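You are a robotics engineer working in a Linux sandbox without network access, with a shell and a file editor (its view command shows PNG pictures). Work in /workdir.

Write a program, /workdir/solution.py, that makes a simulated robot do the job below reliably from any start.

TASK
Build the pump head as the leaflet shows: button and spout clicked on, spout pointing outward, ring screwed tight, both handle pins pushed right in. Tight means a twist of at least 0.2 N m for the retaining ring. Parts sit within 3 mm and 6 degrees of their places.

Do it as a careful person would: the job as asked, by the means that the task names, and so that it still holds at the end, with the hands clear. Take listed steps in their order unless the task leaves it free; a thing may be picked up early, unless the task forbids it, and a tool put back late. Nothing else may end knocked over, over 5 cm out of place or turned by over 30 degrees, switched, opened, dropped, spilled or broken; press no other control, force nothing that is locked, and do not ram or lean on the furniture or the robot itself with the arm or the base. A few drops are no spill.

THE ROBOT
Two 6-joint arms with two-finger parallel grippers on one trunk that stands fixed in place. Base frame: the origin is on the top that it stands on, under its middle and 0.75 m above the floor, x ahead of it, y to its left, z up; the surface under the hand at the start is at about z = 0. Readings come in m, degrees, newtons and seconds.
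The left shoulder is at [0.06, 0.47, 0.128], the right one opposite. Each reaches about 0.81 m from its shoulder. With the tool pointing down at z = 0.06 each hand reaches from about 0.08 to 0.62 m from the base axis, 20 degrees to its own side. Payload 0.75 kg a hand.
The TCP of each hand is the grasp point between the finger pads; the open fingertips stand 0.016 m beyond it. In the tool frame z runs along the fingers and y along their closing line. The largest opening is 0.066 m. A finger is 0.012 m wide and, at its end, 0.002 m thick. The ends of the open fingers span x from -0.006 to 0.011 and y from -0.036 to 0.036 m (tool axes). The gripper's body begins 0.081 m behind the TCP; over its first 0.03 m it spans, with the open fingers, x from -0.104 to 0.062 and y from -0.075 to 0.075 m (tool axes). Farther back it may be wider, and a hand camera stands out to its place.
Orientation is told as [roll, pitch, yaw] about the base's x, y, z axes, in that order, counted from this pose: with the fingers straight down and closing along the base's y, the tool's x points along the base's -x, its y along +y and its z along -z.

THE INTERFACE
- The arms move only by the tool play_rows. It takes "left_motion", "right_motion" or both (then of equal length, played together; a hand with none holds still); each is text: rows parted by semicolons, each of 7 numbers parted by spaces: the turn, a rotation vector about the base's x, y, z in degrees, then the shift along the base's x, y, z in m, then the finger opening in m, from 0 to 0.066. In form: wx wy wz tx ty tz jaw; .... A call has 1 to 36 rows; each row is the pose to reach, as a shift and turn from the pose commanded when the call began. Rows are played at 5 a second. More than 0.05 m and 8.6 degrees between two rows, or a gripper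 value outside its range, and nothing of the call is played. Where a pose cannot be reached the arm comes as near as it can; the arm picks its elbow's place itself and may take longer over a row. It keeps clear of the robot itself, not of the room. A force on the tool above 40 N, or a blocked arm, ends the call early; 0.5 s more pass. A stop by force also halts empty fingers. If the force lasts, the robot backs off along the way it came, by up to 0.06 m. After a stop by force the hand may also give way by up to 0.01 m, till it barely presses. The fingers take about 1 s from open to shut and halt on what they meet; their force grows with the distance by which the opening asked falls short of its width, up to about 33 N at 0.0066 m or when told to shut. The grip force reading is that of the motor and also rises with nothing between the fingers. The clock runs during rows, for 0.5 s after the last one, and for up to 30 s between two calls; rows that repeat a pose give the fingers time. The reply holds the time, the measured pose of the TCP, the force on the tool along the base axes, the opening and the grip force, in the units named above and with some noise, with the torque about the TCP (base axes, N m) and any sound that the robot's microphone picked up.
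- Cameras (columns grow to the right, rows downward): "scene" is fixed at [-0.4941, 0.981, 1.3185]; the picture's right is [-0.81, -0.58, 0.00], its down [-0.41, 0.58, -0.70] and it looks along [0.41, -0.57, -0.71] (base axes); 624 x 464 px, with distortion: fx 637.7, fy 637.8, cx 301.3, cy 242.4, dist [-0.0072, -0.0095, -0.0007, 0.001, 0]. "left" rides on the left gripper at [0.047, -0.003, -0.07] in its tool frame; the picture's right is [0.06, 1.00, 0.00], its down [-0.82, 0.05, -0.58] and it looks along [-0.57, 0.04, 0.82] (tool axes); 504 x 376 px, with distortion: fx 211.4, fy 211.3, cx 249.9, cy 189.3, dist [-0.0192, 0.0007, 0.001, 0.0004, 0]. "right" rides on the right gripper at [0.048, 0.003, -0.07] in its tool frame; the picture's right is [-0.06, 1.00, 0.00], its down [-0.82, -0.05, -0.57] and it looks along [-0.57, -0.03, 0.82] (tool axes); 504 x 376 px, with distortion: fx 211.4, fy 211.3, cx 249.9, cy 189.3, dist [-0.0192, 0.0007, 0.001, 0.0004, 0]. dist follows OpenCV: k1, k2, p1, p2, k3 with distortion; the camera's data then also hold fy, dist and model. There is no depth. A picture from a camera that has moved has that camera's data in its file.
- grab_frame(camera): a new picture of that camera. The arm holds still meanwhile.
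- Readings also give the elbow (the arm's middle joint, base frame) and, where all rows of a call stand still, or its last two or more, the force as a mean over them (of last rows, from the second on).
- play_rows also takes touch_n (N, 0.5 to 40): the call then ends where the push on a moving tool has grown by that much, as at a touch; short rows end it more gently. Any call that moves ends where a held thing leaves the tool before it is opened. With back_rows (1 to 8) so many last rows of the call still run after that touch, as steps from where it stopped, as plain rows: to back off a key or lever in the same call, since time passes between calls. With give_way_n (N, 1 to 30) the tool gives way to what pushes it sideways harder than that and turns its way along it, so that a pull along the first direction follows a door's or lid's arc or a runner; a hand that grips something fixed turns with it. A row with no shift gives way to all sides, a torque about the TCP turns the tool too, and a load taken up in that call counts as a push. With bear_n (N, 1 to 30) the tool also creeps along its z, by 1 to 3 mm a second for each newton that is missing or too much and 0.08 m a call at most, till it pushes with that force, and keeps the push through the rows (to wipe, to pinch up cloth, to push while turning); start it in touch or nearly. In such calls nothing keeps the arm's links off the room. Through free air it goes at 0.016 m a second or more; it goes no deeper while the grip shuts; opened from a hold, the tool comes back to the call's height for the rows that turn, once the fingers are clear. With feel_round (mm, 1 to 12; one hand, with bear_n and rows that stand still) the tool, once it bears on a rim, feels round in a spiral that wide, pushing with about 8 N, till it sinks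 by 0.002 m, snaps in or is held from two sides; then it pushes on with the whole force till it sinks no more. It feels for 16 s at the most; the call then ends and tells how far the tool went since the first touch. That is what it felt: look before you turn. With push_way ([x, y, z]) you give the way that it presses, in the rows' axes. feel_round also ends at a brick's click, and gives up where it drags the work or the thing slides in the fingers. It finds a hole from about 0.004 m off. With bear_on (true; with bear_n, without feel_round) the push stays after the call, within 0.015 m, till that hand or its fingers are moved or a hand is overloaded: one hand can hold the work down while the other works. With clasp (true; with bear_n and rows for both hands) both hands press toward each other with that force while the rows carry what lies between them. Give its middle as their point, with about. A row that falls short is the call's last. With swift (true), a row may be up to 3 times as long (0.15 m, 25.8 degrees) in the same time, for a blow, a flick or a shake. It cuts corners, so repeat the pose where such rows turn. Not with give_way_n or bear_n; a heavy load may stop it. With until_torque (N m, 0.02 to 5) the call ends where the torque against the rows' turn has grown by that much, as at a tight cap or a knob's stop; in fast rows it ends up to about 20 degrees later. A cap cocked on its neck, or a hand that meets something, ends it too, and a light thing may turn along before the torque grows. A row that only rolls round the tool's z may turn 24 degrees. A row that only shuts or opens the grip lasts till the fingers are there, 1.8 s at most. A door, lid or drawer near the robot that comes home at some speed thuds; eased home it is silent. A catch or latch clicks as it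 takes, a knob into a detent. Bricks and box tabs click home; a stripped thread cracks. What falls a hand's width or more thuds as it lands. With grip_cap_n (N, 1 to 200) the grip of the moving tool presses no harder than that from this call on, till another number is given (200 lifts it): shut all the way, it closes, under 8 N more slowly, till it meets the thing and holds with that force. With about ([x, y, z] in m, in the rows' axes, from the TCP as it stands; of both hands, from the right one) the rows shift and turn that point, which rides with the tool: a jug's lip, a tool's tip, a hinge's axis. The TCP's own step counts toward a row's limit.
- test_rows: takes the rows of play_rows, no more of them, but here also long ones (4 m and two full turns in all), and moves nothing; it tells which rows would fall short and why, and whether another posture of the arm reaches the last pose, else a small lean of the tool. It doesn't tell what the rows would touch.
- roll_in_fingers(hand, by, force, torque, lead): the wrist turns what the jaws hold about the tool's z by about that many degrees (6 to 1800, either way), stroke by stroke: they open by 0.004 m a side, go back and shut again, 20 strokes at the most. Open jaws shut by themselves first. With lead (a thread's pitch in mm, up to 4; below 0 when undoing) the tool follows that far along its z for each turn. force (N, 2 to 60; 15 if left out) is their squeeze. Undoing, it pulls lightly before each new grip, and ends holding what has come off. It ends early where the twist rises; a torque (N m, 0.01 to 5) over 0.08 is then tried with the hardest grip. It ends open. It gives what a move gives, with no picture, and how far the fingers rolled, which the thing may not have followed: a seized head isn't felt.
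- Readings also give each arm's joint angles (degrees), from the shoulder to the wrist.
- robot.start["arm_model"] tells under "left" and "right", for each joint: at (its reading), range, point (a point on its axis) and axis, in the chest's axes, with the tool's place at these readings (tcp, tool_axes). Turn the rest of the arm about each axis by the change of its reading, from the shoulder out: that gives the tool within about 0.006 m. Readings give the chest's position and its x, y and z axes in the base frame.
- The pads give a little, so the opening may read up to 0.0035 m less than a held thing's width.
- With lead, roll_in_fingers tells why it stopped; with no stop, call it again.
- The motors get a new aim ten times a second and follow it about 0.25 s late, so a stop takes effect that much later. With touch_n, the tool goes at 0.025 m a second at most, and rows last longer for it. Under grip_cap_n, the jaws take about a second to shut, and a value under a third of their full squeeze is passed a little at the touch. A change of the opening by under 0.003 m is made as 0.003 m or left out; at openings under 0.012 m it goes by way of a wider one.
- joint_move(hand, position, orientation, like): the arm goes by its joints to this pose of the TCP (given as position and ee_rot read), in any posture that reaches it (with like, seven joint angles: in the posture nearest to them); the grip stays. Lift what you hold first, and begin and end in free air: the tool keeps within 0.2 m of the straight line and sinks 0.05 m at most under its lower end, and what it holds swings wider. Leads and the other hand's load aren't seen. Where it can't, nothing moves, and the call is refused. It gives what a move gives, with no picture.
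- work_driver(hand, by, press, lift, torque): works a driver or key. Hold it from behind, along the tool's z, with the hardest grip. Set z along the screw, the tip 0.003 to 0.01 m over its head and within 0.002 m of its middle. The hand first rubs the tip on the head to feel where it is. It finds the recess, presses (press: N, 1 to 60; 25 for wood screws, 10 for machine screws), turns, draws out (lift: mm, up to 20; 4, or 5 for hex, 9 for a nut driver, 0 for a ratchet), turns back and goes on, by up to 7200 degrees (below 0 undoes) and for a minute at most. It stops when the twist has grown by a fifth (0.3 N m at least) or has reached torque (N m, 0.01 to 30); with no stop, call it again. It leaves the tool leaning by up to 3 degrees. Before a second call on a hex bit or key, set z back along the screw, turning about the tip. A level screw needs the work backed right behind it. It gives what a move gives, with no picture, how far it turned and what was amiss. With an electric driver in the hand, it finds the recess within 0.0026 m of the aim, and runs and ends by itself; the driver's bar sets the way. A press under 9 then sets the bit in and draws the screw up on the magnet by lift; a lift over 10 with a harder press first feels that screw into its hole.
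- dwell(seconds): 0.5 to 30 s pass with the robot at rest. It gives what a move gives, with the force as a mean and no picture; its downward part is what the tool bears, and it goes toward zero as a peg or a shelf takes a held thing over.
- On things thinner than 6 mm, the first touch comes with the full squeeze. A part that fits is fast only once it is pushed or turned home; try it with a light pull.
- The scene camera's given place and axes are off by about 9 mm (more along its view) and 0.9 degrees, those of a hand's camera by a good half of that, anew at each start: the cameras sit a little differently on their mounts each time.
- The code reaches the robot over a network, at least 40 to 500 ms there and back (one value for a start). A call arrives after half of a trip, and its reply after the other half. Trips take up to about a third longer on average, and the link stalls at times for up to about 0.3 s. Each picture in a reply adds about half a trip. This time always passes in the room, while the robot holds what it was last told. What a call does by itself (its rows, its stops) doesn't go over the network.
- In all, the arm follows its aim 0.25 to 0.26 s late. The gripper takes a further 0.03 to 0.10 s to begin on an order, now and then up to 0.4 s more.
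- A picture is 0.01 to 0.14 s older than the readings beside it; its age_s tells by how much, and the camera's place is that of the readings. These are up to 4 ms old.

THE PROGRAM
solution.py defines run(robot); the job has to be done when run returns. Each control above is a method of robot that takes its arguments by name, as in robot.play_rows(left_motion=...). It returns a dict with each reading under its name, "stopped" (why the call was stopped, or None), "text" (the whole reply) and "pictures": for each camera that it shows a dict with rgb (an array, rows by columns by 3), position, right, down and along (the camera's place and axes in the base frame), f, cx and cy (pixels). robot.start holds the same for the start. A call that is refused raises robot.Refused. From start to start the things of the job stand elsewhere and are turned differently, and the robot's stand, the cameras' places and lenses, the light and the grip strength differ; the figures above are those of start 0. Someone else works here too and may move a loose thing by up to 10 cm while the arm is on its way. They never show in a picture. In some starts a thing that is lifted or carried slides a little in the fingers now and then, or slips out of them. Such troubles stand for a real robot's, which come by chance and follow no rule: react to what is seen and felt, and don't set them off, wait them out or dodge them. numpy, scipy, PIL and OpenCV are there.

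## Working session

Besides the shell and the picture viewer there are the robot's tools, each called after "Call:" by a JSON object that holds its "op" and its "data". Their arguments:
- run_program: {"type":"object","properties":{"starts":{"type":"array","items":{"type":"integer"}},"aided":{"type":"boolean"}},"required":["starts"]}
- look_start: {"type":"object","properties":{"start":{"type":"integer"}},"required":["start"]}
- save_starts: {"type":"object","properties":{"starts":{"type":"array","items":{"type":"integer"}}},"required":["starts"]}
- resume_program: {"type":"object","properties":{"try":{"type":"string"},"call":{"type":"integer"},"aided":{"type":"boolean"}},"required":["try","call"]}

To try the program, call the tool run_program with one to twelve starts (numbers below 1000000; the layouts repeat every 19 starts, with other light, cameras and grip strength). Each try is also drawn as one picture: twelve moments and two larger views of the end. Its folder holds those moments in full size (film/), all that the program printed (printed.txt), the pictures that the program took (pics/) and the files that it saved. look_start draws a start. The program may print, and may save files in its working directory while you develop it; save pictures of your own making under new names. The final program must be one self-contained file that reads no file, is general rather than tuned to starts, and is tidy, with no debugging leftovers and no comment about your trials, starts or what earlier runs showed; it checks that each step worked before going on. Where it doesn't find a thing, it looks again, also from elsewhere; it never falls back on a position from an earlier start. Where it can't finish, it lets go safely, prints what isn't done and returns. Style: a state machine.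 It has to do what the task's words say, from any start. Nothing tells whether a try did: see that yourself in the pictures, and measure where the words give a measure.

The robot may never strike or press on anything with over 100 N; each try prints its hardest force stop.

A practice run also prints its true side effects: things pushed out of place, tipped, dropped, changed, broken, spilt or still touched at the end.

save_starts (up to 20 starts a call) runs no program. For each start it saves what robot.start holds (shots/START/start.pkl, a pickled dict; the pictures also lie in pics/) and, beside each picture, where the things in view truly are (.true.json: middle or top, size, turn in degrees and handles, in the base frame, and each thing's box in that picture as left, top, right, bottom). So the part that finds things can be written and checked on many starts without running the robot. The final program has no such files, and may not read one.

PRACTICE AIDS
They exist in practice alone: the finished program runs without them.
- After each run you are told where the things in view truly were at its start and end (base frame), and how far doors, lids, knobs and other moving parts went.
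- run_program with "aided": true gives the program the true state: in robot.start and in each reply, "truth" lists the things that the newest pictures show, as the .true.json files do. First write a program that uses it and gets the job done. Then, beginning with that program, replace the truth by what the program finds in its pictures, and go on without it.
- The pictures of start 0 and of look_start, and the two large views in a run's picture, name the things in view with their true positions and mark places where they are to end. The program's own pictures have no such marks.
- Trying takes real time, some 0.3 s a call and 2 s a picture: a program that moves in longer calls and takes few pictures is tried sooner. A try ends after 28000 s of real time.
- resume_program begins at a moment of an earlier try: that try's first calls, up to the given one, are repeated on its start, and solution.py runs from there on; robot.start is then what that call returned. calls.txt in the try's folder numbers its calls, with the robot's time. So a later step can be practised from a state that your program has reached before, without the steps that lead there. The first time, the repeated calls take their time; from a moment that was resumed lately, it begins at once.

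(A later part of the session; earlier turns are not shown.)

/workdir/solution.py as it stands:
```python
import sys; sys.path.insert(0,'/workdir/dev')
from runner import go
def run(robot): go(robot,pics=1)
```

```bash
cd /workdir; cat dev/runner.py dev/spy.py dev/exp.py dev/ed.py dev/mm.py build.py
```

```text
"Dev only: runs the state machine with a checkpoint before each state and a log in log.txt."
from exp import *
import traceback
def tr(robot,name):
    return ' '.join('(%d %d %d y%d t%d)'%(*np.round(np.array(c)/MM),y,t) for c,y,t,_ in true(robot,name))
def instrument(job,log):
    def wrap(name,after):
        f=getattr(Job,name)
        def g(self,*a,**k):
            try: r=f(self,*a,**k)
            except Trouble as e: log('   ',name,'!!',e,after(self,a,None)); raise
            log('   ',name,after(self,a,r)); return r
        setattr(Job,name,g)
    def pic(b,views,name):
        if PICS[0]: snap(b,views,'p%04d_%s'%(b.robot.n,name),2)
    def fitlog(b,a,r):
        t=a[0]
        if t.lost: snap(b,a[1],'lost%04d_%s'%(b.robot.n,t.kind),2)
        return '%s sc %.2f paint %.2f at %s yaw %d true %s'%(t.kind,t.score,getattr(t,'paint',0),(t.centre()/MM).round(),heading(t.value[:3,0]),tr(b.robot,NAME.get(t.kind,t.kind)))
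    wrap('fit',fitlog)
    def watchlog(b,a,r):
        if r: pic(b,r,'watch')
        return '%s sc %s F %s true %s | %s'%(b.off(a[0].load,b.option.seat) if a[0].load else '',np.array(getattr(b,'scores',[])),a[0].force,tr(b.robot,NAME[b.part.kind]),tr(b.robot,'housing'))
    wrap('watch',watchlog)
    wrap('fit_load',lambda b,a,r:'%s w %.1f'%(gap(a[0].held,a[0].grip.held)/UNITS,a[0].opening)) if PICS[0]>1 else 0
    wrap('take',lambda b,a,r:'%s %s w %.1f z %s held %s'%(a[0].name,a[1].kind,a[0].opening,a[0].pose()[:3,2],gap(a[0].held,a[2].held)/UNITS if a[0].load else ''))
    def mlog(b,a,r):
        snap(b,a[2],'m%04d_%s'%(b.robot.n,a[0].kind),2); return '%s off %s sc %.2f paint %.2f true %s | %s'%(a[0].kind,r,a[0].score,getattr(a[0],'paint',0),tr(b.robot,NAME[a[0].kind]),tr(b.robot,'housing'))
    wrap('measure',mlog)
    wrap('locate',lambda b,a,r:'%s lost %s sc %.2f at %s z %s true %s'%(a[0].kind,a[0].lost,a[0].score,(a[0].centre()/MM).round(),a[0].value[:3,2],tr(b.robot,NAME.get(a[0].kind,a[0].kind))))
    wrap('press_home',lambda b,a,r:'%s F %s'%(r,a[0].force))
    wrap('screw_stroke',lambda b,a,r:'%s %s'%(r,np.array(getattr(b,'twists',[]))))
    wrap('pinch_pins',lambda b,a,r:'%s'%(getattr(b,'pinched',''),))
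PICS=[0]
def go(robot,run=None,tag=None,until=None,pics=0,before=None):
    robot=Spy(robot); f=open('log.txt','w'); PICS[0]=pics
    def log(*a): print(*a,file=f,flush=True)
    job=restore(robot,f'{run}_start{here()}',tag) if run else Job(robot); instrument(job,log)
    state=getattr(job,tag.split('_',1)[1]) if run else job.survey
    if before: state=before(job) or state
    real=sys.stdout
    class Tee:
        def write(s,x): real.write(x); f.write(x); f.flush()
        def flush(s): pass
    sys.stdout=Tee()
    try:
        while state:
            name=state.__name__; log('==',robot.n,'t',robot.last.get('clock'),name,job.steps[:1])
            if name!='choose': save(job,f'{robot.n}_{name}')
            if until and until(job,name): break
            state=job.advance(state)
    except Exception: log(traceback.format_exc()); print(traceback.format_exc()[-400:])
    sys.stdout=real
"Dev only: wraps the robot, logging all calls."
import pickle,time,numpy as np
np.set_printoptions(precision=2,suppress=True,linewidth=200)
class Spy:
    def __init__(s,robot,n=0): s.robot=robot; s.start=robot.start; s.Refused=robot.Refused; s.n=n; s.log=open('calls.pkl','wb'); s.truth=robot.start.get('truth'); s.last=robot.start
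    def __getattr__(s,name):
        def call(**k):
            s.n+=1; r=getattr(s.robot,name)(**k)
            if r.get('truth'): s.truth=r['truth']
            s.last=r; pickle.dump((s.n,name,k,r),s.log); s.log.flush(); return r
        return call
def calls(run):
    f=open(f'/workdir/runs/{run}/calls.pkl','rb')
    while True:
        try: yield pickle.load(f)
        except EOFError: return
"Dev only: checkpoints and reports for experiments."
import sys,time,io,os,glob; from core import *; from spy import *; import core
GALL={(n,k,i,j):g for n,D in (('F',FITTING),('P',PASSING)) for k,fs in D.items() for i,f in enumerate(fs) for j,g in enumerate(f)}; GID={id(g):k for k,g in GALL.items()}
class P(pickle.Pickler):
    def persistent_id(s,o): return 'robot' if isinstance(o,Spy) else 'world' if o is WORLD else 'shape' if isinstance(o,Shape) else ('grip',GID[id(o)]) if id(o) in GID else None
class U(pickle.Unpickler):
    def persistent_load(s,k): return s.robot if k=='robot' else WORLD if k=='world' else None if k=='shape' else GALL[k[1]]
    def find_class(s,m,n): return TOP[0] if m=='core' and n in('Fitter','Watch','Hands','Bench','Job') else super().find_class(m,n)
TOP=[[c for c in vars(core).values() if isinstance(c,type) and issubclass(c,Bench)][-1]]
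def save(b,tag):
    with open(f'state_{tag}.pkl','wb') as f: P(f).dump((b.robot.n,b))
    open("marks.txt","a").write(f"{tag} {b.robot.n}\n")
def restore(robot,run,tag):
    u=U(open(f'/workdir/runs/{run}/state_{tag}.pkl','rb')); u.robot=robot; n,b=u.load()
    if robot: robot.n=n
    for t in b.things+list(b.fitted): t.shape=SHAPES[t.kind]
    b.reshape()
    return b
def true(robot,name):
    return [(t['centre'],t['yaw'],t['tilt'],t['foot_top_z']) for t in robot.truth or [] if name in t['name']]
def snap(b,views,name,z=2):
    from lay import draw
    items=[(t.shape,t.value) for t in b.things if not t.lost or t is getattr(b,'part',0) or t is b.pump]
    cv2.imwrite(f'{name}.png',np.hstack([draw(v,items,z) for v in (views if isinstance(views,(list,tuple)) else [views])]))
def rel(robot,name):
    a=true(robot,name); h=true(robot,'housing')
    return (((np.array(a[0][0][:2])-h[0][0][:2])/MM).round().tolist(), a[0][2], a[0][3]) if a and h else (a,h)
NAME=dict(valve='valve',spring='spring',bellows='bellows',button='pump button',ring='retaining',spout='spout',handle='carrying',pin='pin')
def sounds(r): return [l for l in r['text'].split('\n') if not l.startswith(('left_','right_','chest','clock','left joints','right joints'))]
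def here(): return os.getcwd().split('start')[-1]
def sub(f,*pairs):
    f='/workdir/src/'+f; s=open(f).read()
    for a,b in pairs:
        assert a in s,(f,a); s=s.replace(a,b)
    open(f,'w').write(s)
def cut(f,a,b,new):
    "replaces from a up to (not including) b"
    f='/workdir/src/'+f; s=open(f).read(); i=s.index(a); j=s.index(b,i) if b else len(s); open(f,'w').write(s[:i]+new+s[j:])
"montage: mm.py out cols [crop x0,y0,x1,y1|-] scale files..."
import sys; from mont import *
out,cols,crop,z=sys.argv[1],int(sys.argv[2]),sys.argv[3],float(sys.argv[4]); ims=[]
for f in sys.argv[5:]:
    im=cv2.imread(f)
    if crop!='-':
        x0,y0,x1,y1=[float(x) for x in crop.split(',')]; H,W=im.shape[:2]; im=im[int(y0*H):int(y1*H),int(x0*W):int(x1*W)]
    ims.append(cv2.resize(im,None,fx=z,fy=z,interpolation=cv2.INTER_AREA if z<1 else cv2.INTER_CUBIC))
cv2.imwrite(f'/workdir/v/{out}.png',montage(ims,cols,[f.split('runs/')[-1] for f in sys.argv[5:]]))
import glob,sys
def text(upto='99'): return '\n\n\n'.join(open(f).read().strip('\n') for f in sorted(glob.glob('/workdir/src/*.py')) if f.split('/')[-1][:2]<=upto)+'\n'
if __name__=='__main__':
    open('/workdir/dev/core.py','w').write(text())
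    if 'final' in sys.argv: open('/workdir/solution.py','w').write(text())
```

```bash
cd /workdir; sed -i "s/('P',PASSING)/('P',SHIFTING)/" dev/exp.py; python3 build.py; cd dev; OMP_NUM_THREADS=1 python3 -c "import runner; print('ok')"; cat lay.py | head -40; free -m
```

```text
ok
"Loads a layout's recorded pictures as views, with the true poses of the parts."
from core import *; from data import load; from mont import *
import pickle
np.set_printoptions(precision=2,suppress=True,linewidth=200)
def start(s): return pickle.load(open(f'/workdir/shots/{s}/start.pkl','rb'))
def views_of(s,close=True):
    st=start(s); eyes={h:Eye(h,st) for h in SIDES}; V=[]
    for e in load(s):
        if e['kind']!='pic' or not close and not (e['name']=='start' or e['name'].startswith('survey')): continue
        v=eyes[e['hand']].view(e['pic'],e['read'][e['hand']+'_gripper_width']/MM); v.name=e['hand'][0]+' '+e['name']; v.truth=e['truth'] or []; V.append(v)
    for h,eye in eyes.items(): eye.sc=eye.find_mount([v for v in V if v.eye is eye][:4])
    return eyes,V
def truth_of(s):
    import json
    out={}
    for t in json.load(open(f'/workdir/shots/{s}/pics/000_scene.true.json'))['things']: out.setdefault(t['name'],[]).append(t)
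    return out
def draw(view,items,z=2,g=0.6,crop=None):
    im=cv2.resize((255*(view.rgb[:,:,::-1]/255.)**g).astype(np.uint8),None,fx=z,fy=z,interpolation=cv2.INTER_CUBIC)
    C=inverse(view.camera.value); items=[(s,C@M) for s,M in items]; tr=[s.triangles(M) for s,M in items]
    for i,(s,M) in enumerate(items):
        e,t,c=view.outline(s,M,tr[:i]+tr[i+1:],max(1.2,5/z))
        if not len(e): continue
        uv=(view.project(apply(M,s.on_edges(e,t)[0]))+0.5)*z-0.5
        for p,cc in zip(uv,c): cv2.circle(im,(int(round(p[0]*8)),int(round(p[1]*8))),6,(0,0,255) if cc else (0,255,255),-1,cv2.LINE_AA,3)
    if crop is not None:
        P,n=crop; c=(view.project(apply(C,P))+0.5)*z-0.5; im=cv2.getRectSubPix(im,(n,n),(float(round(c[0])),float(round(c[1]))))
    return im
import models
NAMED={'air valve':'valve','pump spring':'spring','pump bellows':'bellows','pump button':'button','retaining ring':'ring'}
def true_parts(s,truth=None):
    "name -> pose, as far as the truth tells"
    T={}
    if truth is None:
        for c in ('scene','left','right'):
            import json
            for t in json.load(open(f'/workdir/shots/{s}/pics/000_{c}.true.json'))['things']:
                if not any(np.allclose(t['centre'],u['centre'],atol=0.003) for u in T.get(t['name'],[])): T.setdefault(t['name'],[]).append(t)
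    else:
        for t in truth: T.setdefault(t['name'],[]).append(t)
               total        used        free      shared  buff/cache   available
Mem:            3984         359        3517          13         331        3625
Swap:              0           0           0
```

Call:
{"op": "run_program", "data": {"starts": [4,10,0,2], "aided": true}}

```text
start 4: the program ran to its end; ended at 603 s after 268 calls; force stops 0; side effects: none; picture: runs/033_start4/film.png
truly, at the start (base frame, m): pump housing middle [0.251, 0.019, 0.027], turned -162.0 degrees; air valve middle [0.448, 0.151, 0.017], turned 93.0 degrees; pump spring middle [0.443, 0.255, 0.017], turned -100.0 degrees; pump bellows middle [0.189, -0.279, 0.023], turned 105.0 degrees; carrying handle middle [0.376, -0.186, 0.008], turned 180.0 degrees; handle pin middle [0.366, 0.246, 0.016], turned 93.0 degrees; handle pin middle [0.366, 0.171, 0.016], turned 93.0 degrees; pump button middle [0.148, -0.152, 0.009], turned 45.0 degrees; retaining ring middle [0.289, -0.298, 0.01], turned 61.0 degrees; pouring spout middle [0.224, 0.321, 0.007], turned 3.0 degrees; leaflet middle [0.607, -0.027, 0.133], turned -93.0 degrees
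truly, at the end (base frame, m): pump housing middle [0.252, 0.018, 0.027], turned -162.0 degrees; pump spring middle [0.252, 0.018, 0.037], turned 142.0 degrees; pump bellows middle [0.251, 0.001, 0.077], turned -18.0 degrees; carrying handle middle [0.376, -0.186, 0.008], turned 180.0 degrees; handle pin middle [0.366, 0.246, 0.016], turned 93.0 degrees; handle pin middle [0.366, 0.171, 0.016], turned 93.0 degrees; pump button middle [0.148, -0.152, 0.009], turned 45.0 degrees; retaining ring middle [0.289, -0.298, 0.01], turned 61.0 degrees; pouring spout middle [0.224, 0.321, 0.007], turned 3.0 degrees; bezel ring middle [0.369, 0.59, 0.006], turned -90.0 degrees; push button middle [0.274, 0.636, 0.008], turned -90.0 degrees; bezel ring middle [0.369, 0.675, 0.006], turned -90.0 degrees
insert: the bellows is not where it was
fetch: the bellows is not where it was
fetch: the fingers closed to 0.0 mm on the bellows
fetch: the fingers closed to 0.0 mm on the bellows
fetch: the fingers closed to 0.0 mm on the bellows
fetch: the fingers closed to 0.0 mm on the bellows
fetch: the fingers closed to 0.0 mm on the bellows
fetch: the fingers closed to 0.0 mm on the bellows
fetch: the fingers closed to 0.0 mm on the bellows
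Not done: the bellows is not fitted; the button is not fitted; the ring is not fitted; the ring is not tight; the spout is not fitted; the handle is not fitted; the pin is not fitted; the pin is not fitted; the pins are not pushed right in

start 10: the program ran to its end; ended at 1594 s after 922 calls; force stops 0; side effects: none; picture: runs/033_start10/film.png
truly, at the start (base frame, m): pump housing middle [0.188, 0.054, 0.027], turned -115.0 degrees; air valve middle [0.386, 0.086, 0.017], turned -131.0 degrees; pump spring middle [0.315, 0.077, 0.017], turned 114.0 degrees; pump bellows middle [0.354, -0.077, 0.023], turned 27.0 degrees; carrying handle middle [0.446, -0.249, 0.008], turned -111.0 degrees; handle pin middle [0.316, 0.296, 0.016], turned 93.0 degrees; handle pin middle [0.316, 0.221, 0.016], turned 93.0 degrees; pump button middle [0.183, -0.138, 0.009], turned 160.0 degrees; retaining ring middle [0.262, -0.362, 0.01], turned 68.0 degrees; pouring spout middle [0.246, 0.35, 0.028], turned -90.0 degrees; leaflet middle [0.557, 0.164, 0.133], turned -84.0 degrees
truly, at the end (base frame, m): pump housing middle [0.268, -0.004, 0.027], turned 148.0 degrees; carrying handle middle [0.249, -0.035, 0.036], turned 148.0 degrees; handle pin middle [0.27, 0.089, 0.006], turned -100.0 degrees; pump button middle [0.268, -0.005, 0.067], turned 50.0 degrees; retaining ring middle [0.268, -0.005, 0.056], turned 101.0 degrees; pouring spout middle [0.312, 0.067, 0.037], turned 149.0 degrees; bezel ring middle [0.319, 0.64, 0.006], turned -90.0 degrees; push button middle [0.224, 0.686, 0.008], turned -90.0 degrees; bezel ring middle [0.319, 0.725, 0.006], turned -90.0 degrees; leaflet middle [0.557, 0.164, 0.133], turned -84.0 degrees
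insert: the left arm is far from its goal
insert: the pin does not go in
insert: the housing is not where it was
insert: the housing is not where it was
insert: the housing is not where it was
insert: the housing is not where it was
insert: the housing is not where it was
insert: the housing is not where it was
insert: the housing is not where it was
insert: the housing is not where it was
Not done: the pin is not fitted; the pin is not fitted; the pins are not pushed right in

start 0: the program ran to its end; ended at 1700 s after 840 calls; force stops 1, the hardest at 42 N; side effects: pump pin is still touched; picture: runs/033_start0/film.png
truly, at the start (base frame, m): pump housing middle [0.306, 0.055, 0.027], turned 120.0 degrees; air valve middle [0.263, 0.2, 0.025], turned -98.0 degrees; pump spring middle [0.101, -0.021, 0.017], turned 37.0 degrees; pump bellows middle [0.163, -0.34, 0.023], turned 129.0 degrees; carrying handle middle [0.314, -0.136, 0.008], turned 21.0 degrees; handle pin middle [0.316, 0.246, 0.016], turned 93.0 degrees; handle pin middle [0.316, 0.171, 0.016], turned 93.0 degrees; pump button middle [0.065, -0.188, 0.009], turned 158.0 degrees; retaining ring middle [0.267, -0.351, 0.01], turned 32.0 degrees; pouring spout middle [0.282, 0.349, 0.012], turned 70.0 degrees; leaflet middle [0.558, 0.028, 0.133], turned -95.0 degrees
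truly, at the end (base frame, m): pump housing middle [0.247, -0.021, 0.027], turned 38.0 degrees; carrying handle middle [0.226, 0.006, 0.036], turned 38.0 degrees; handle pin middle [0.198, -0.058, 0.034], turned 42.0 degrees; handle pin middle [0.27, 0.023, 0.048], turned -139.0 degrees; pump button middle [0.247, -0.021, 0.067], turned -64.0 degrees; retaining ring middle [0.246, -0.021, 0.056], turned -46.0 degrees; leaflet middle [0.558, 0.028, 0.133], turned -95.0 degrees
insert: the left arm is far from its goal
insert: the housing is not where it was
insert: the housing is not where it was
insert: the housing is not where it was
search: the housing is nowhere to be seen
insert: the housing is not where it was
insert: the housing is not where it was
search: the housing is nowhere to be seen
insert: the housing is not where it was
insert: the housing is not where it was
finish: the left arm was stopped: stopped in row 10 (left hand): the force on the tool passed its limit at 42 N (the readings are from after the stop); the commanded pose is now the measured one
Not done: the pin is not fitted; the pins are not pushed right in

start 2: the program ran to its end; ended at 975 s after 568 calls; force stops 0; side effects: none; picture: runs/033_start2/film.png
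truly, at the start (base frame, m): pump housing middle [0.272, 0.025, 0.027], turned 107.0 degrees; air valve middle [0.453, -0.009, 0.017], turned 157.0 degrees; pump spring middle [0.405, -0.001, 0.017], turned -123.0 degrees; pump bellows middle [0.451, -0.103, 0.023], turned -85.0 degrees; carrying handle middle [0.326, -0.176, 0.008], turned -87.0 degrees; handle pin middle [0.366, 0.246, 0.016], turned 93.0 degrees; handle pin middle [0.366, 0.171, 0.016], turned 93.0 degrees; pump button middle [0.125, -0.08, 0.009], turned 162.0 degrees; retaining ring middle [0.301, -0.355, 0.01], turned 133.0 degrees; pouring spout middle [0.316, 0.365, 0.007], turned -5.0 degrees; leaflet middle [0.611, 0.04, 0.133], turned -90.0 degrees
truly, at the end (base frame, m): pump housing middle [0.266, -0.006, 0.027], turned 145.0 degrees; carrying handle middle [0.326, -0.176, 0.008], turned -87.0 degrees; handle pin middle [0.366, 0.246, 0.016], turned 93.0 degrees; handle pin middle [0.366, 0.171, 0.016], turned 93.0 degrees; pump button middle [0.266, -0.006, 0.067], turned 170.0 degrees; retaining ring middle [0.266, -0.006, 0.056], turned 160.0 degrees; pouring spout middle [0.199, -0.183, 0.013], turned 120.0 degrees; bezel ring middle [0.369, 0.59, 0.006], turned -90.0 degrees
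insert: the left arm is far from its goal
fetch: the left arm was stopped: stopped in row 3 (left hand): the held thing left the tool; the commanded pose is now the measured one
fetch: the fingers closed to 0.0 mm on the spout
fetch: the fingers closed to 0.0 mm on the spout
fetch: the fingers closed to 0.0 mm on the spout
fetch: the fingers closed to 0.0 mm on the spout
fetch: the left arm was stopped: stopped in row 3 (left hand): the held thing left the tool; the commanded pose is now the measured one
insert: the right arm is far from its goal
insert: the housing is not where it was
insert: the spout does not click
Not done: the spout is not fitted; the handle is not fitted; the pin is not fitted; the pin is not fitted; the pins are not pushed right in
```

```bash
cd /workdir; cut -c1-230 runs/033_start10/log.txt | head -230
```

```text
== 0 t 0.0 survey ['valve']
    locate tray lost False sc 0.53 at [282. 284.  15.] z [ 0. -0.  1.] true 
    locate housing lost False sc 0.41 at [191.  54.  28.] z [ 0. -0.  1.] true (188 54 27 y-115 t0)
    locate handle lost False sc 0.61 at [ 446. -249.    7.] z [0. 0. 1.] true (446 -249 8 y-111 t0)
    locate ring lost False sc 0.80 at [ 261. -360.    9.] z [0. 0. 1.] true (262 -362 10 y68 t0)
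    locate button lost False sc 0.60 at [ 184. -137.    9.] z [-0.  0.  1.] true (183 -138 9 y160 t0)
    locate bellows lost False sc 0.72 at [355. -76.  23.] z [-0. -0.  1.] true (354 -77 23 y27 t0)
    locate valve lost False sc 0.63 at [387.  88.  17.] z [-0.  0.  1.] true 
    locate pin lost False sc 0.56 at [316. 298.  16.] z [ 0.   -1.    0.03] true (316 296 16 y93 t91)
    locate pin lost False sc 0.51 at [316. 222.  17.] z [ 0.   -1.    0.03] true (316 296 16 y93 t91)
    locate spout lost False sc 0.55 at [246. 351.  28.] z [-0.01 -0.04  1.  ] true (246 350 28 y-90 t1)
    locate spring lost False sc 0.63 at [316.  78.  17.] z [ 0. -0.  1.] true (315 77 17 y114 t0)
== 48 t 93.1 choose ['valve']
== 48 t 93.1 arrange ['valve']
== 48 t 93.1 fetch ['valve']
    fit valve sc 0.64 paint 0.91 at [386.  86.  17.] yaw 1 true (386 86 17 y-131 t0)
    fit valve sc 0.65 paint 0.91 at [386.  87.  17.] yaw 1 true (386 86 17 y-131 t0)
    take left valve w 8.7 z [ 0.13 -0.13 -0.98] held [ 1.16 -0.09  0.76  0.27 -0.51 -0.41]
== 60 t None fetch ['valve']
== 60 t None insert ['valve']
    fit housing sc 0.49 paint 0.87 at [189.  54.  27.] yaw 154 true (188 54 27 y-115 t0)
    fit housing sc 0.52 paint 0.57 at [189.  58.  27.] yaw 154 true (188 54 27 y-115 t0)
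    watch [-1.25 -0.23 75.44  0.47  0.09 -0.19] sc [0.48 0.51 0.28 0.5 ] F [ 0.4 -3.1  0.1] true (188 54 106 y174 t1) | (188 54 27 y-115 t0)
    watch [ 1.12 -0.01 19.1  -0.09 -0.57 -0.05] sc [0.49 0.51 0.32 0.6 ] F [ 0.7 -1.6 -1.5] true (190 52 50 y174 t1) | (188 54 27 y-115 t0)
    watch [ 0.24  0.23 13.69 -0.03 -0.58  4.34] sc [0.49 0.52 0.45 0.65] F [ 0.7 -0.9 -0.5] true (189 53 45 y178 t1) | (188 54 27 y-115 t0)
    watch [-0.06 -0.37  4.07 -0.18 -0.54 -0.03] sc [0.48 0.52 0.5  0.36] F [-2.   5.5 -3.7] true (189 54 35 y174 t1) | (188 54 27 y-115 t0)
== 81 t 165.1 check ['valve']
    fit housing sc 0.49 paint 0.70 at [189.  53.  27.] yaw 154 true (188 54 27 y-115 t0)
    measure valve off [-0.16 -0.22 -0.43 -0.9   0.17  0.08] sc 0.70 paint 0.68 true (189 55 31 y177 t0) | (188 54 27 y-115 t0)
== 83 t None choose ['spring']
== 83 t None arrange ['spring']
== 83 t None fetch ['spring']
    fit spring sc 0.69 paint 0.98 at [316.  76.  17.] yaw -6 true (315 77 17 y114 t0)
    fit spring sc 0.66 paint 0.98 at [316.  76.  17.] yaw -5 true (315 77 17 y114 t0)
    take left spring w 23.0 z [ 0.12 -0.13 -0.98] held [ 3.27 -0.13  1.4   0.16 -7.04 -0.14]
== 96 t None fetch ['spring']
== 96 t None insert ['spring']
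    fit housing sc 0.48 paint 0.75 at [189.  54.  27.] yaw 155 true (188 54 27 y-115 t0)
    fit housing sc 0.43 paint 0.70 at [190.  55.  26.] yaw 153 true (188 54 27 y-115 t0)
    watch [ 0.54  0.19 72.47 -0.77 -0.09  0.1 ] sc [0.47 0.45 0.36 0.18] F [-0.7  0.  -0.2] true (189 52 111 y-12 t7) | (188 54 27 y-115 t0)
    watch [-0.   -0.01 16.94 -0.34  0.32  0.81] sc [0.52 0.45 0.39 0.47] F [ 1.5 -4.6  0.1] true (188 52 56 y-12 t8) | (188 54 27 y-115 t0)
    watch [ 0.12 -0.47 11.69  0.05 -0.28 -0.01] sc [0.5  0.47 0.38 0.42] F [ 1.5 -5.2  0.7] true (188 52 51 y-13 t8) | (188 54 27 y-115 t0)
    watch [ 1.4  -0.12  7.46  0.34 -0.29 -0.11] sc [0.49 0.46 0.38 0.37] F [-1.6  3.6 -0.1] true (188 52 46 y-13 t8) | (188 54 27 y-115 t0)
    watch [ 0.45  0.45 11.43  0.31 -0.    0.71] sc [0.5  0.45 0.41 0.48] F [ 0.8 -1.4 -0.1] true (189 52 51 y-12 t8) | (188 54 27 y-115 t0)
    watch [ 1.21 -0.49  4.71 -0.42 -0.85  0.2 ] sc [0.5  0.43 0.38 0.46] F [-1.7  4.5 -1.4] true (188 52 44 y-12 t8) | (188 54 27 y-115 t0)
== 125 t 227.6 check ['spring']
    fit housing sc 0.44 paint 0.76 at [188.  53.  27.] yaw 153 true (188 54 27 y-115 t0)
    measure spring off [-0.61 -0.52 -0.37 -0.39 -0.4  -0.07] sc 0.64 paint 0.92 true (189 54 37 y-11 t0) | (188 54 27 y-115 t0)
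== 127 t None choose ['bellows']
== 127 t None arrange ['bellows']
== 127 t None fetch ['bellows']
    fit bellows sc 0.73 paint 0.95 at [354. -77.  23.] yaw -3 true (354 -77 23 y27 t0)
    fit bellows sc 0.72 paint 0.96 at [354. -77.  22.] yaw -1 true (354 -77 23 y27 t0)
    take left bellows w 10.7 z [ 0.17 -0.3  -0.94] held [ 0.19 -0.24  0.51  0.52  0.61 -0.47]
== 142 t None fetch ['bellows']
== 142 t None insert ['bellows']
    fit housing sc 0.45 paint 0.85 at [189.  53.  28.] yaw 154 true (188 54 27 y-115 t0)
    fit housing sc 0.33 paint 0.70 at [192.  55.  27.] yaw 154 true (188 54 27 y-115 t0)
    watch [ 0.01  0.   71.59  0.18 -1.09 -1.35] sc [0.43 0.43 0.65 0.43] F [ 0.3 -2.1  0.2] true (189 54 114 y0 t1) | (188 54 27 y-115 t0)
    watch [-1.65  0.69 42.76  0.14 -0.01  0.12] sc [0.46 0.46 0.71 0.54] F [-2.   5.8 -2.9] true (188 55 85 y2 t0) | (188 54 27 y-115 t0)
    watch [-0.11 -0.01 36.59 -0.17  0.23  4.87] sc [0.46 0.45 0.72 0.6 ] F [ 1.3 -3.3 -0.3] true (189 54 79 y6 t0) | (188 54 27 y-115 t0)
    watch [ 0.3  -0.6  28.61 -0.45 -0.54  1.13] sc [0.48 0.45 0.6  0.56] F [ 1.5 -4.1  1.7] true (189 53 71 y1 t0) | (189 54 27 y-115 t0)
    watch [-0.11  0.68 15.71  0.35  0.24 -0.19] sc [0.45 0.46 0.59 0.69] F [-0.1 -1.3 -1.2] true (190 54 58 y0 t0) | (189 53 27 y-115 t0)
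    watch [  4.04  -8.7    4.36 -14.3   -8.39  -0.57] sc [0.45 0.44 0.42 0.24] F [-1.  -1.7 -0.3] true (189 51 46 y0 t3) | (189 51 27 y-115 t0)
    watch [-1.71  3.57 37.8  10.    6.52  5.24] sc [0.32 0.4  0.56 0.53] F [ 1.7 -1.4 -1. ] true (189 53 80 y3 t13) | (187 56 27 y-115 t0)
insert: the left arm is far from its goal
== 173 t None recover ['bellows']
== 177 t 304.6 choose ['bellows']
== 177 t 304.6 arrange ['bellows']
== 177 t 304.6 fetch ['bellows']
== 177 t 304.6 insert ['bellows']
    fit housing sc 0.46 paint 0.83 at [188.  55.  28.] yaw 155 true (187 56 27 y-115 t0)
    fit housing sc 0.32 paint 0.65 at [191.  57.  27.] yaw 155 true (187 56 27 y-115 t0)
    watch [ 0.6  -0.2  72.09  1.13  0.01 -2.3 ] sc [0.46 0.34 0.7  0.25] F [ 0.1 -1.  -0.4] true (188 54 114 y-2 t1) | (187 56 27 y-115 t0)
    watch [-0.19 -1.12 42.48  0.02 -0.23  0.21] sc [0.48 0.44 0.7  0.57] F [ 2.9 -5.2  1.8] true (187 55 85 y0 t0) | (187 56 27 y-115 t0)
    watch [-0.45 -0.28 37.4  -0.09 -0.35  2.19] sc [0.48 0.44 0.68 0.59] F [-0.2  0.4  0.3] true (187 55 80 y2 t0) | (187 56 27 y-115 t0)
    watch [-0.24 -0.23 27.92 -0.04 -0.04  0.77] sc [0.47 0.44 0.58 0.57] F [-0.3 -1.1 -0.1] true (188 55 71 y0 t0) | (187 56 27 y-115 t0)
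    watch [ 0.33 -0.52 16.16 -0.06 -0.04  0.09] sc [0.47 0.45 0.55 0.67] F [ 1.  -3.6  0.1] true (188 54 59 y-1 t0) | (187 56 27 y-115 t0)
    watch [ 3.34 -5.75  1.79 -9.65 -5.35  0.57] sc [0.45 0.43 0.42 0.37] F [-2.   2.9 -2.2] true (188 56 44 y-1 t1) | (187 56 27 y-115 t0)
== 210 t 354.4 check ['bellows']
    fit housing sc 0.45 paint 0.67 at [187.  55.  28.] yaw 155 true (187 56 27 y-115 t0)
    measure bellows off [-0.22  0.31  0.28 -0.14  0.19 -0.19] sc 0.58 paint 0.92 true (188 56 43 y-1 t0) | (187 56 27 y-115 t0)
== 212 t None choose ['button']
== 212 t None arrange ['button']
== 212 t None fetch ['button']
    fit button sc 0.53 paint 0.85 at [ 183. -137.    9.] yaw 1 true (183 -138 9 y160 t0)
    fit button sc 0.53 paint 0.83 at [ 183. -137.    9.] yaw 1 true (183 -138 9 y160 t0)
    take right button w 39.9 z [-0.25  0.23 -0.94] held [-0.46 -0.03 -0.41  0.13  0.15  0.1 ]
== 226 t None fetch ['button']
== 226 t None insert ['button']
    fit housing sc 0.49 paint 0.67 at [189.  57.  33.] yaw 155 true (187 56 27 y-115 t0)
    fit housing sc 0.48 paint 0.61 at [185.  56.  33.] yaw 155 true (187 56 27 y-115 t0)
    watch [ 0.81 -2.45 34.95  0.72 -0.47  0.04] sc [0.5  0.48 0.56 0.54] F [-0.4 -0.6 -1.7] true (188 52 102 y148 t0) | (187 56 27 y-115 t0)
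    watch [ 0.44 -0.4  15.33  0.43 -0.02  0.2 ] sc [0.49 0.47 0.56 0.62] F [-0.4 -3.3 -1.2] true (188 55 82 y148 t1) | (187 56 27 y-115 t0)
    watch [ 0.11 -0.18 10.96  0.54  0.34  0.2 ] sc [0.49 0.46 0.59 0.54] F [-0.6 -2.  -1.4] true (188 55 78 y148 t1) | (187 56 27 y-115 t0)
    watch [ 0.5   0.19  3.18  0.   -1.04  0.41] sc [0.48 0.47 0.61 0.37] F [-3.  -8.4 -3.1] true (188 55 70 y148 t1) | (187 56 27 y-115 t0)
    press_home True F [-1.6 -4.4 -3.2]
== 249 t 414.2 check ['button']
    fit housing sc 0.47 paint 0.62 at [189.  58.  32.] yaw 155 true (187 56 27 y-115 t0)
    measure button off [ 0.41  0.76  0.3  -0.57 -1.05  0.22] sc 0.61 paint 0.88 true (188 56 67 y148 t0) | (187 56 27 y-115 t0)
== 251 t None choose ['ring']
== 251 t None arrange ['ring']
== 251 t None fetch ['ring']
    fit ring sc 0.85 paint 0.88 at [ 261. -360.   10.] yaw 4 true (262 -362 10 y68 t0)
    fit ring sc 0.82 paint 0.91 at [ 261. -360.    9.] yaw 4 true (262 -362 10 y68 t0)
    take right ring w 59.8 z [-0.28 -0.19 -0.94] held [-0.19 -0.    0.12  0.08 -0.23  0.08]
== 264 t None fetch ['ring']
== 264 t None insert ['ring']
    fit housing sc 0.47 paint 0.58 at [189.  58.  38.] yaw 154 true (187 56 27 y-115 t0)
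    fit housing sc 0.57 paint 0.58 at [184.  54.  38.] yaw 155 true (187 56 27 y-115 t0)
    watch [ 0.21 -0.34 41.66 -0.28  0.86 -0.58] sc [0.48 0.57 0.73 0.35] F [-1.9 -3.9 -1.7] true (188 55 105 y9 t1) | (187 56 27 y-115 t0)
    watch [ 0.61  0.83 17.03  0.06 -0.23  0.04] sc [0.57 0.57 0.75 0.6 ] F [ 1.4  5.8 -0.9] true (189 55 80 y9 t1) | (187 56 27 y-115 t0)
    watch [-0.71 -0.27 12.54 -0.17  0.92 -0.5 ] sc [0.58 0.56 0.73 0.6 ] F [ 3.3 10.6  0.5] true (187 56 75 y9 t0) | (187 56 27 y-115 t0)
    watch [ 0.08  0.31 11.97  0.41  0.31 -1.11] sc [0.57 0.57 0.73 0.59] F [-0.6 -0.2 -1.9] true (188 55 74 y8 t1) | (187 56 27 y-115 t0)
    watch [-0.47  0.02 -0.91 -1.05  0.89 -0.39] sc [0.5  0.53 0.71 0.65] F [ 4.4 11.3  0.2] true (189 56 62 y9 t0) | (188 56 27 y-114 t0)
== 292 t 481.5 check ['ring']
    fit housing sc 0.50 paint 0.62 at [189.  58.  38.] yaw 155 true (188 56 27 y-114 t0)
    measure ring off [ 0.06 -0.07 -0.63 -1.24 -0.62 -0.27] sc 0.64 paint 0.93 true (189 56 62 y9 t0) | (188 56 27 y-114 t0)
== 294 t None choose ['screw']
== 294 t None screw ['screw']
    fit housing sc 0.52 paint 0.79 at [188.  56.  38.] yaw 155 true (188 56 27 y-114 t0)
    screw_stroke False [0.   0.   0.07 0.03 0.02 0.09 0.11 0.1  0.1  0.1  0.07 0.31]
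    fit housing sc 0.43 paint 0.69 at [187.  57.  37.] yaw 136 true (187 57 27 y-133 t0)
== 328 t None choose ['screw']
== 328 t None screw ['screw']
    fit housing sc 0.41 paint 0.61 at [187.  56.  38.] yaw 136 true (187 57 27 y-133 t0)
    screw_stroke False [0.   0.   0.11 0.1  0.08 0.1  0.11 0.11 0.1  0.17 0.28 0.3 ]
    fit housing sc 0.31 paint 0.67 at [186.  58.  38.] yaw -91 true (185 59 27 y-180 t0)
== 356 t None choose ['screw']
== 356 t None screw ['screw']
    fit housing sc 0.35 paint 0.85 at [186.  57.  38.] yaw -92 true (185 59 27 y-180 t0)
    screw_stroke True [0.   0.   0.35 0.37]
    fit housing sc 0.38 paint 0.69 at [188.  60.  38.] yaw 39 true (187 60 27 y129 t0)
== 377 t None choose ['spout']
== 377 t None arrange ['spout']
== 377 t None fetch ['spout']
    fit spout sc 0.59 paint 0.80 at [246. 350.  28.] yaw -178 true (246 350 28 y-90 t1)
    fit spout sc 0.58 paint 0.82 at [246. 350.  28.] yaw -179 true (246 350 28 y-90 t1)
    fit tray sc 0.68 paint 0.96 at [279. 285.  15.] yaw 0 true 
    take left spout w 16.7 z [-0.18  0.05 -0.98] held [-0.38 -0.11  0.14 -0.01 -0.15 -0.47]
== 389 t None fetch ['spout']
== 389 t None insert ['spout']
    fit housing sc 0.42 paint 0.44 at [189.  60.  38.] yaw 38 true (187 60 27 y129 t0)
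    fit housing sc 0.47 paint 0.60 at [188.  63.  37.] yaw 38 true (187 60 27 y129 t0)
    watch [ 0.65 -0.08 72.72  0.42 -0.77 -2.15] sc [0.43 0.47 0.21 0.54] F [-1.  -1.4  0.1] true (254 113 109 y128 t1) | (187 60 27 y129 t0)
    watch [-0.48 -1.29 19.1   0.4   0.1  -2.64] sc [0.32 0.42 0.12 0.68] F [ 0.2  1.4 -2.3] true (252 114 56 y130 t1) | (187 60 27 y129 t0)
    watch [ 0.36  3.04 13.55  0.35  0.61  3.1 ] sc [0.29 0.45 0.15 0.67] F [-0.4  1.8 -1.3] true (252 116 51 y132 t1) | (187 60 27 y129 t0)
    watch [ 0.08 -0.29 14.27 -0.06 -0.16 -0.99] sc [0.31 0.46 0.15 0.62] F [-1.3  2.  -2.3] true (254 113 51 y129 t0) | (187 60 27 y129 t0)
    watch [-1.44  3.42  5.78  0.15  1.29  3.38] sc [0.24 0.4  0.1  0.59] F [ 1.6 -3.1  0.8] true (254 112 43 y130 t0) | (188 60 27 y128 t0)
    press_home True F [-1.7  2.7 -2.3]
== 428 t 729.5 check ['spout']
    fit housing sc 0.36 paint 0.68 at [191.  58.  37.] yaw 40 true (189 59 27 y126 t0)
    measure spout off [-0.88 -0.43 -2.72 -1.52  0.26 -1.36] sc 0.37 paint 0.65 true (257 109 37 y127 t0) | (189 59 27 y126 t0)
== 430 t None choose ['handle']
== 430 t None arrange ['handle']
    fit housing sc 0.35 paint 0.74 at [206.  70.  37.] yaw 33 true (189 59 27 y126 t0)
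    fit housing sc 0.34 paint 0.77 at [206.  70.  37.] yaw 34 true (189 59 27 y126 t0)
    take left housing w 60.0 z [-0.04 -0.17 -0.98] held [ 0.44  0.   -0.12  0.55  0.41 -0.73]
    fit housing sc 0.35 paint 0.82 at [261.  17.  37.] yaw 59 true (251 -1 27 y151 t0)
== 450 t None fetch ['handle']
    fit handle sc 0.55 paint 0.74 at [ 446. -247.    7.] yaw 158 true (446 -249 8 y-111 t0)
    fit handle sc 0.53 paint 0.74 at [ 446. -247.    8.] yaw 158 true (446 -249 8 y-111 t0)
    take right handle w 11.6 z [ 0.   -0.01 -1.  ] held [-1.26 -0.04  0.81  0.46 -3.51 -0.03]
== 464 t None fetch ['handle']
== 464 t None insert ['handle']
    fit housing sc 0.36 paint 0.74 at [261.  18.  38.] yaw 60 true (251 -1 27 y151 t0)
    fit housing sc 0.38 paint 0.67 at [260.  16.  38.] yaw 60 true (251 -1 27 y151 t0)
    watch [ 0.02 -1.02 62.14  1.25  0.75 -1.43] sc [0.38 0.38 0.48 0.29] F [ 0.2 -0.5 -2.2] true (231 -35 100 y150 t3) | (251 -1 27 y151 t0)
    watch [-0.8   0.61 22.3  -0.44  0.66  0.06] sc [0.29 0.41 0.52 0.24] F [ 0.   0.6 -1.1] true (230 -34 60 y151 t2) | (251 -1 27 y151 t0)
    watch [-0.61 -0.38 18.27  0.14  0.65 -0.07] sc [0.3  0.4  0.53 0.27] F [-0.9 -1.9 -2.8] true (230 -35 57 y151 t3) | (251 -1 27 y151 t0)
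    watch [-0.59  0.14 12.81 -1.03 -0.38 -0.11] sc [0.32 0.39 0.55 0.24] F [1.  4.1 0.5] true (230 -35 51 y151 t3) | (251 -1 27 y151 t0)
    watch [-0.18  0.74  7.49 -1.3  -1.31 -0.32] sc [0.3  0.4  0.45 0.11] F [-1.1  1.   1.5] true (230 -34 47 y151 t6) | (252 0 27 y152 t0)
    watch [-0.22 -0.27 17.84 -0.55  1.07 -0.44] sc [0.3 0.4 0.5 0.2] F [-0.9 -1.4 -2.7] true (231 -34 58 y151 t2) | (252 1 27 y152 t0)
    watch [-0.23 -0.02 19.72  0.27 -0.22  0.03] sc [0.28 0.41 0.48 0.19] F [ 1.7  2.2 -0.1] true (231 -34 59 y151 t3) | (252 1 27 y152 t0)
    watch [-1.11 -0.55 12.43 -2.12 -0.24 -0.2 ] sc [0.28 0.39 0.44 0.25] F [ 2.6  3.9 -1.2] true (231 -34 51 y151 t3) | (252 1 27 y152 t0)
    watch [-0.8   2.26  7.4   2.32 -0.21  0.31] sc [0.25 0.4  0.5  0.11] F [-2.9 -7.  -0.5] true (231 -34 49 y151 t4) | (252 1 27 y152 t0)
    watch [-0.38  2.81  3.05  2.28 -0.1   0.96] sc [0.3  0.32 0.42 0.19] F [2.1 7.6 4.7] true (232 -32 45 y151 t6) | (253 2 27 y153 t0)
    watch [-0.43  0.5  20.91  1.46 -1.39 -2.55] sc [0.3  0.38 0.43 0.27] F [ 0.6 -0.9 -1.2] true (234 -33 61 y150 t7) | (253 2 27 y153 t0)
    watch [ 0.03  0.21 17.91  1.15  0.09 -0.05] sc [0.32 0.37 0.41 0.29] F [ 0.6  1.  -1.7] true (236 -33 60 y153 t7) | (253 2 27 y153 t0)
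    watch [ 0.84 -0.36 18.98 -0.28 -0.22  0.07] sc [0.33 0.37 0.42 0.29] F [ 0.   0.1 -0.8] true (236 -33 60 y153 t9) | (253 2 27 y153 t0)
    watch [ 0.86 -0.93 12.96 -3.28  0.71  0.13] sc [0.32 0.37 0.49 0.11] F [-0.2  0.1  0. ] true (236 -33 56 y153 t8) | (253 2 27 y153 t0)
    watch [-0.12  0.85  5.2  -0.91  0.07 -0.24] sc [0.32 0.37 0.49 0.1 ] F [-0.9 -0.4 -0.7] true (234 -33 48 y153 t5) | (253 2 27 y153 t0)
    watch [-0.59  0.86  1.53 -0.04 -0.39  0.59] sc [0.33 0.36 0.49 0.05] F [-1.6 -1.4 -0.8] true (235 -34 45 y153 t6) | (254 2 27 y154 t0)
== 530 t 865.5 check ['handle']
    fit housing sc 0.36 paint 0.71 at [263.  20.  39.] yaw 62 true (254 3 27 y153 t0)
    measure handle off [ 1.66 -0.93 -0.27  0.04  0.24  0.11] sc 0.57 paint 0.86 true (238 -28 36 y153 t0) | (254 3 27 y153 t0)
== 532 t None choose ['pin']
== 532 t None arrange ['pin']
== 532 t None fetch ['pin']
    fit pin sc 0.59 paint 0.87 at [317. 297.  16.] yaw -1 true (316 296 16 y93 t91) (316 221 16 y93 t91)
    fit pin sc 0.62 paint 0.86 at [317. 295.  13.] yaw 0 true (316 296 16 y93 t91) (316 221 16 y93 t91)
    fit tray sc 0.63 paint 0.96 at [279. 284.  15.] yaw 0 true 
    take left pin w 11.6 z [-0.02  0.07 -1.  ] held [ 1.84 -0.    0.58  0.   -3.53 -0.28]
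== 545 t None fetch ['pin']
== 545 t None insert ['pin']
    fit housing sc 0.58 paint 0.73 at [262.  18.  38.] yaw 62 true (254 3 27 y153 t0)
    fit housing sc 0.49 paint 0.70 at [264.  20.  38.] yaw 62 true (254 3 27 y153 t0)
    watch [13.55 55.06 33.4   0.58  0.43 -0.52] sc [0.56 0.5  0.27 0.22] F [ 0.5 -2.3 -0.6] true (182 39 96 y-117 t90) (316 221 16 y93 t91) | (254 3 27 y153 t0)
    watch [ 0.61  0.56 31.57 -0.4   0.3  -0.08] sc [0.46 0.5  0.26 0.27] F [-0.1  0.5 -1.5] true (184 37 41 y-118 t90) (316 221 16 y93 t91) | (254 3 27 y153 t0)
    watch [ 0.56  0.3  27.59  0.08  0.27 -0.01] sc [0.45 0.49 0.26 0.27] F [-0.7  1.8 -2.8] true (187 35 41 y-117 t90) (316 221 16 y93 t91) | (254 3 27 y153 t0)
    watch [ 0.02 -0.11 25.96  0.16 -0.16  0.66] sc [0.44 0.5  0.27 0.32] F [ 0.3 -1.2 -0.5] true (189 35 40 y-117 t90) (316 221 16 y93 t91) | (254 3 27 y153 t0)
    watch [-0.11  2.   24.8   4.12 -0.07 -0.09] sc [0.46 0.49 0.26 0.28] F [-0.8  1.9 -0.6] true (193 32 40 y-118 t90) (316 221 16 y93 t91) | (257 1 27 y153 t0)
    watch [ 0.21  0.75 26.58  1.42  0.12  0.26] sc [0.45 0.49 0.26 0.27] F [ 1.7 -3.9 -0.5] true (191 32 39 y-131 t86) (316 221 16 y93 t91) | (257 1 27 y153 t0)
    watch [-0.47  1.27 26.33  1.8   0.71  1.18] sc [0.36 0.5  0.25 0.34] F [ 0.6 -0.1  0. ] true (192 33 39 y-132 t86) (316 221 16 y93 t91) | (257 1 27 y153 t0)
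    watch [ 0.61  0.62 26.58  0.88 -0.19  3.68] sc [0.36 0.5  0.26 0.22] F [ 2.2 -3.8  0.9] true (191 32 38 y-134 t85) (316 221 16 y93 t91) | (257 1 27 y153 t0)
    watch [-0.3  -0.23 26.06  0.2  -0.07  5.17] sc [0.39 0.49 0.27 0.28] F [ 0.6 -0.5 -1.7] true (192 32 38 y-134 t84) (316 221 16 y93 t91) | (257 1 27 y153 t0)
    watch [-0.88 -0.09 21.27  0.22 -0.54 -0.01] sc [0.37 0.46 0.25 0.3 ] F [-0.7  0.9 -1.1] true (197 29 38 y-139 t84) (316 221 16 y93 t91) | (258 0 27 y154 t0)
    watch [ 0.68  0.15 14.64  0.13  0.3  -0.03] sc [0.37 0.45 0.28 0.38] F [-1.4  1.8 -1.6] true (203 25 38 y-140 t83) (316 221 16 y93 t91) | (258 0 27 y154 t0)
    watch [ 0.86 -0.44 14.25 -0.91 -0.61 -0.22] sc [0.37 0.43 0.27 0.35] F [-1.2  2.4 -1.2] true (208 22 38 y-141 t83) (316 221 16 y93 t91) | (263 -3 27 y154 t0)
    watch [ 0.04  0.42 23.09  1.01  0.99  0.1 ] sc [0.34 0.44 0.26 0.31] F [-1.   0.2 -0.7] true (198 29 38 y-138 t84) (316 221 16 y93 t91) | (260 -1 27 y153 t0)
    watch [ 0.76  0.88 25.55  1.59 -0.32 -0.11] sc [0.35 0.45 0.24 0.29] F [ 0.4 -1.1 -2. ] true (196 30 38 y-140 t84) (316 221 16 y93 t91) | (260 -1 27 y153 t0)
    watch [-0.41  0.06 26.45  0.16 -0.16  1.61] sc [0.35 0.46 0.25 0.26] F [-0.1 -1.1 -0.1] true (195 31 37 y-142 t82) (316 221 16 y93 t91) | (260 -1 27 y153 t0)
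    watch [ 0.14  0.88 20.32  0.87 -0.55  0.04] sc [0.34 0.43 0.26 0.3 ] F [ 0.8 -3.3  0. ] true (200 26 38 y-145 t82) (316 221 16 y93 t91) | (261 -2 27 y154 t0)
    watch [ 1.11  0.18 16.45 -0.31 -1.1  -0.05] sc [0.34 0.42 0.28 0.28] F [ 0.  -0.6  0.3] true (205 23 38 y-147 t81) (316 221 16 y93 t91) | (262 -3 27 y154 t0)
    watch [ 0.23  0.63 22.84  0.2   0.59 -0.07] sc [0.36 0.43 0.23 0.34] F [-1.1  1.  -0.9] true (197 28 37 y-146 t81) (316 221 16 y93 t91) | (260 -1 27 y154 t0)
    watch [ 0.48  1.17 26.78  2.7  -0.42 -1.99] sc [0.32 0.42 0.22 0.29] F [-0.3  1.6 -1.6] true (193 30 37 y-148 t82) (316 221 16 y93 t91) | (260 -1 27 y154 t0)
    watch [-0.15  0.62 26.27  1.92 -0.07  1.09] sc [0.36 0.43 0.23 0.32] F [-0.4  1.5 -2.3] true (194 30 36 y-148 t80) (316 221 16 y93 t91) | (260 -1 27 y154 t0)
    watch [ 0.28  0.56 26.18  0.61 -0.44  4.43] sc [0.33 0.43 0.19 0.34] F [ 1.1 -1.7 -0.5] true (193 30 36 y-147 t79) (316 221 16 y93 t91) | (260 -1 27 y154 t0)
    watch [-1.13  0.11 24.21  0.15 -0.23 -0.16] sc [0.38 0.42 0.12 0.3 ] F [ 0.  -0.8  0.1] true (198 27 36 y-155 t78) (316 221 16 y93 t91) | (262 -2 27 y154 t0)
    watch [ 0.67 -0.5  27.32 -0.81 -0.63 -0.04] sc [0.35 0.43 0.21 0.29] F [-0.6  2.1 -2.2] true (194 28 36 y-155 t78) (316 221 16 y93 t91) | (262 -2 27 y154 t0)
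    watch [-0.23  0.28 26.76  0.7   0.07 -2.26] sc [0.35 0.41 0.22 0.24] F [ 0.   0.8 -0.8] true (195 28 36 y-155 t79) (316 221 16 y93 t91) | (262 -2 27 y154 t0)
    watch [ 0.59 -0.88 23.91 -0.95 -0.54 -0.11] sc [0.38 0.44 0.21 0.3 ] F [ 0.9 -2.1  0.2] true (200 24 36 y-152 t79) (316 221 16 y93 t91) | (265 -4 27 y155 t0)
insert: the pin does not go in
== 670 t None recover ['pin']
== 674 t 1041.6 choose ['pin']
== 674 t 1041.6 arrange ['pin']
== 674 t 1041.6 fetch ['pin']
== 674 t 1041.6 insert ['pin']
    fit !! the housing is not where it was housing sc 0.00 paint 0.00 at [272.  12.  38.] yaw 64 true (265 -4 27 y155 t0)
insert: the housing is not where it was
```

```bash
cd /workdir; ls runs/033_start10/*.png | sed 's/.*\///' | tr '\n' ' ' | cut -c1-2500; python3 dev/mm.py a 1 - 0.9 runs/033_start10/p056*_watch.png
```

```text
film.png lost0680_housing.png lost0727_housing.png lost0774_housing.png lost0806_housing.png lost0830_housing.png lost0854_housing.png lost0887_housing.png lost0913_housing.png m0083_valve.png m0127_spring.png m0212_bellows.png m0251_button.png m0294_ring.png m0430_spout.png m0532_handle.png p0069_watch.png p0072_watch.png p0076_watch.png p0079_watch.png p0105_watch.png p0108_watch.png p0111_watch.png p0114_watch.png p0120_watch.png p0123_watch.png p0152_watch.png p0155_watch.png p0159_watch.png p0162_watch.png p0165_watch.png p0168_watch.png p0173_watch.png p0188_watch.png p0191_watch.png p0199_watch.png p0202_watch.png p0205_watch.png p0208_watch.png p0235_watch.png p0238_watch.png p0241_watch.png p0244_watch.png p0274_watch.png p0277_watch.png p0283_watch.png p0287_watch.png p0290_watch.png p0399_watch.png p0402_watch.png p0411_watch.png p0419_watch.png p0422_watch.png p0474_watch.png p0477_watch.png p0481_watch.png p0484_watch.png p0487_watch.png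 p0491_watch.png p0494_watch.png p0497_watch.png p0500_watch.png p0503_watch.png p0507_watch.png p0511_watch.png p0518_watch.png p0521_watch.png p0524_watch.png p0527_watch.png p0554_watch.png p0557_watch.png p0568_watch.png p0577_watch.png p0580_watch.png p0586_watch.png p0591_watch.png p0596_watch.png p0601_watch.png p0604_watch.png p0607_watch.png p0610_watch.png p0614_watch.png p0617_watch.png p0620_watch.png p0623_watch.png p0626_watch.png p0632_watch.png p0640_watch.png p0646_watch.png p0653_watch.png p0656_watch.png p0659_watch.png p0667_watch.png p0670_watch.png 
```

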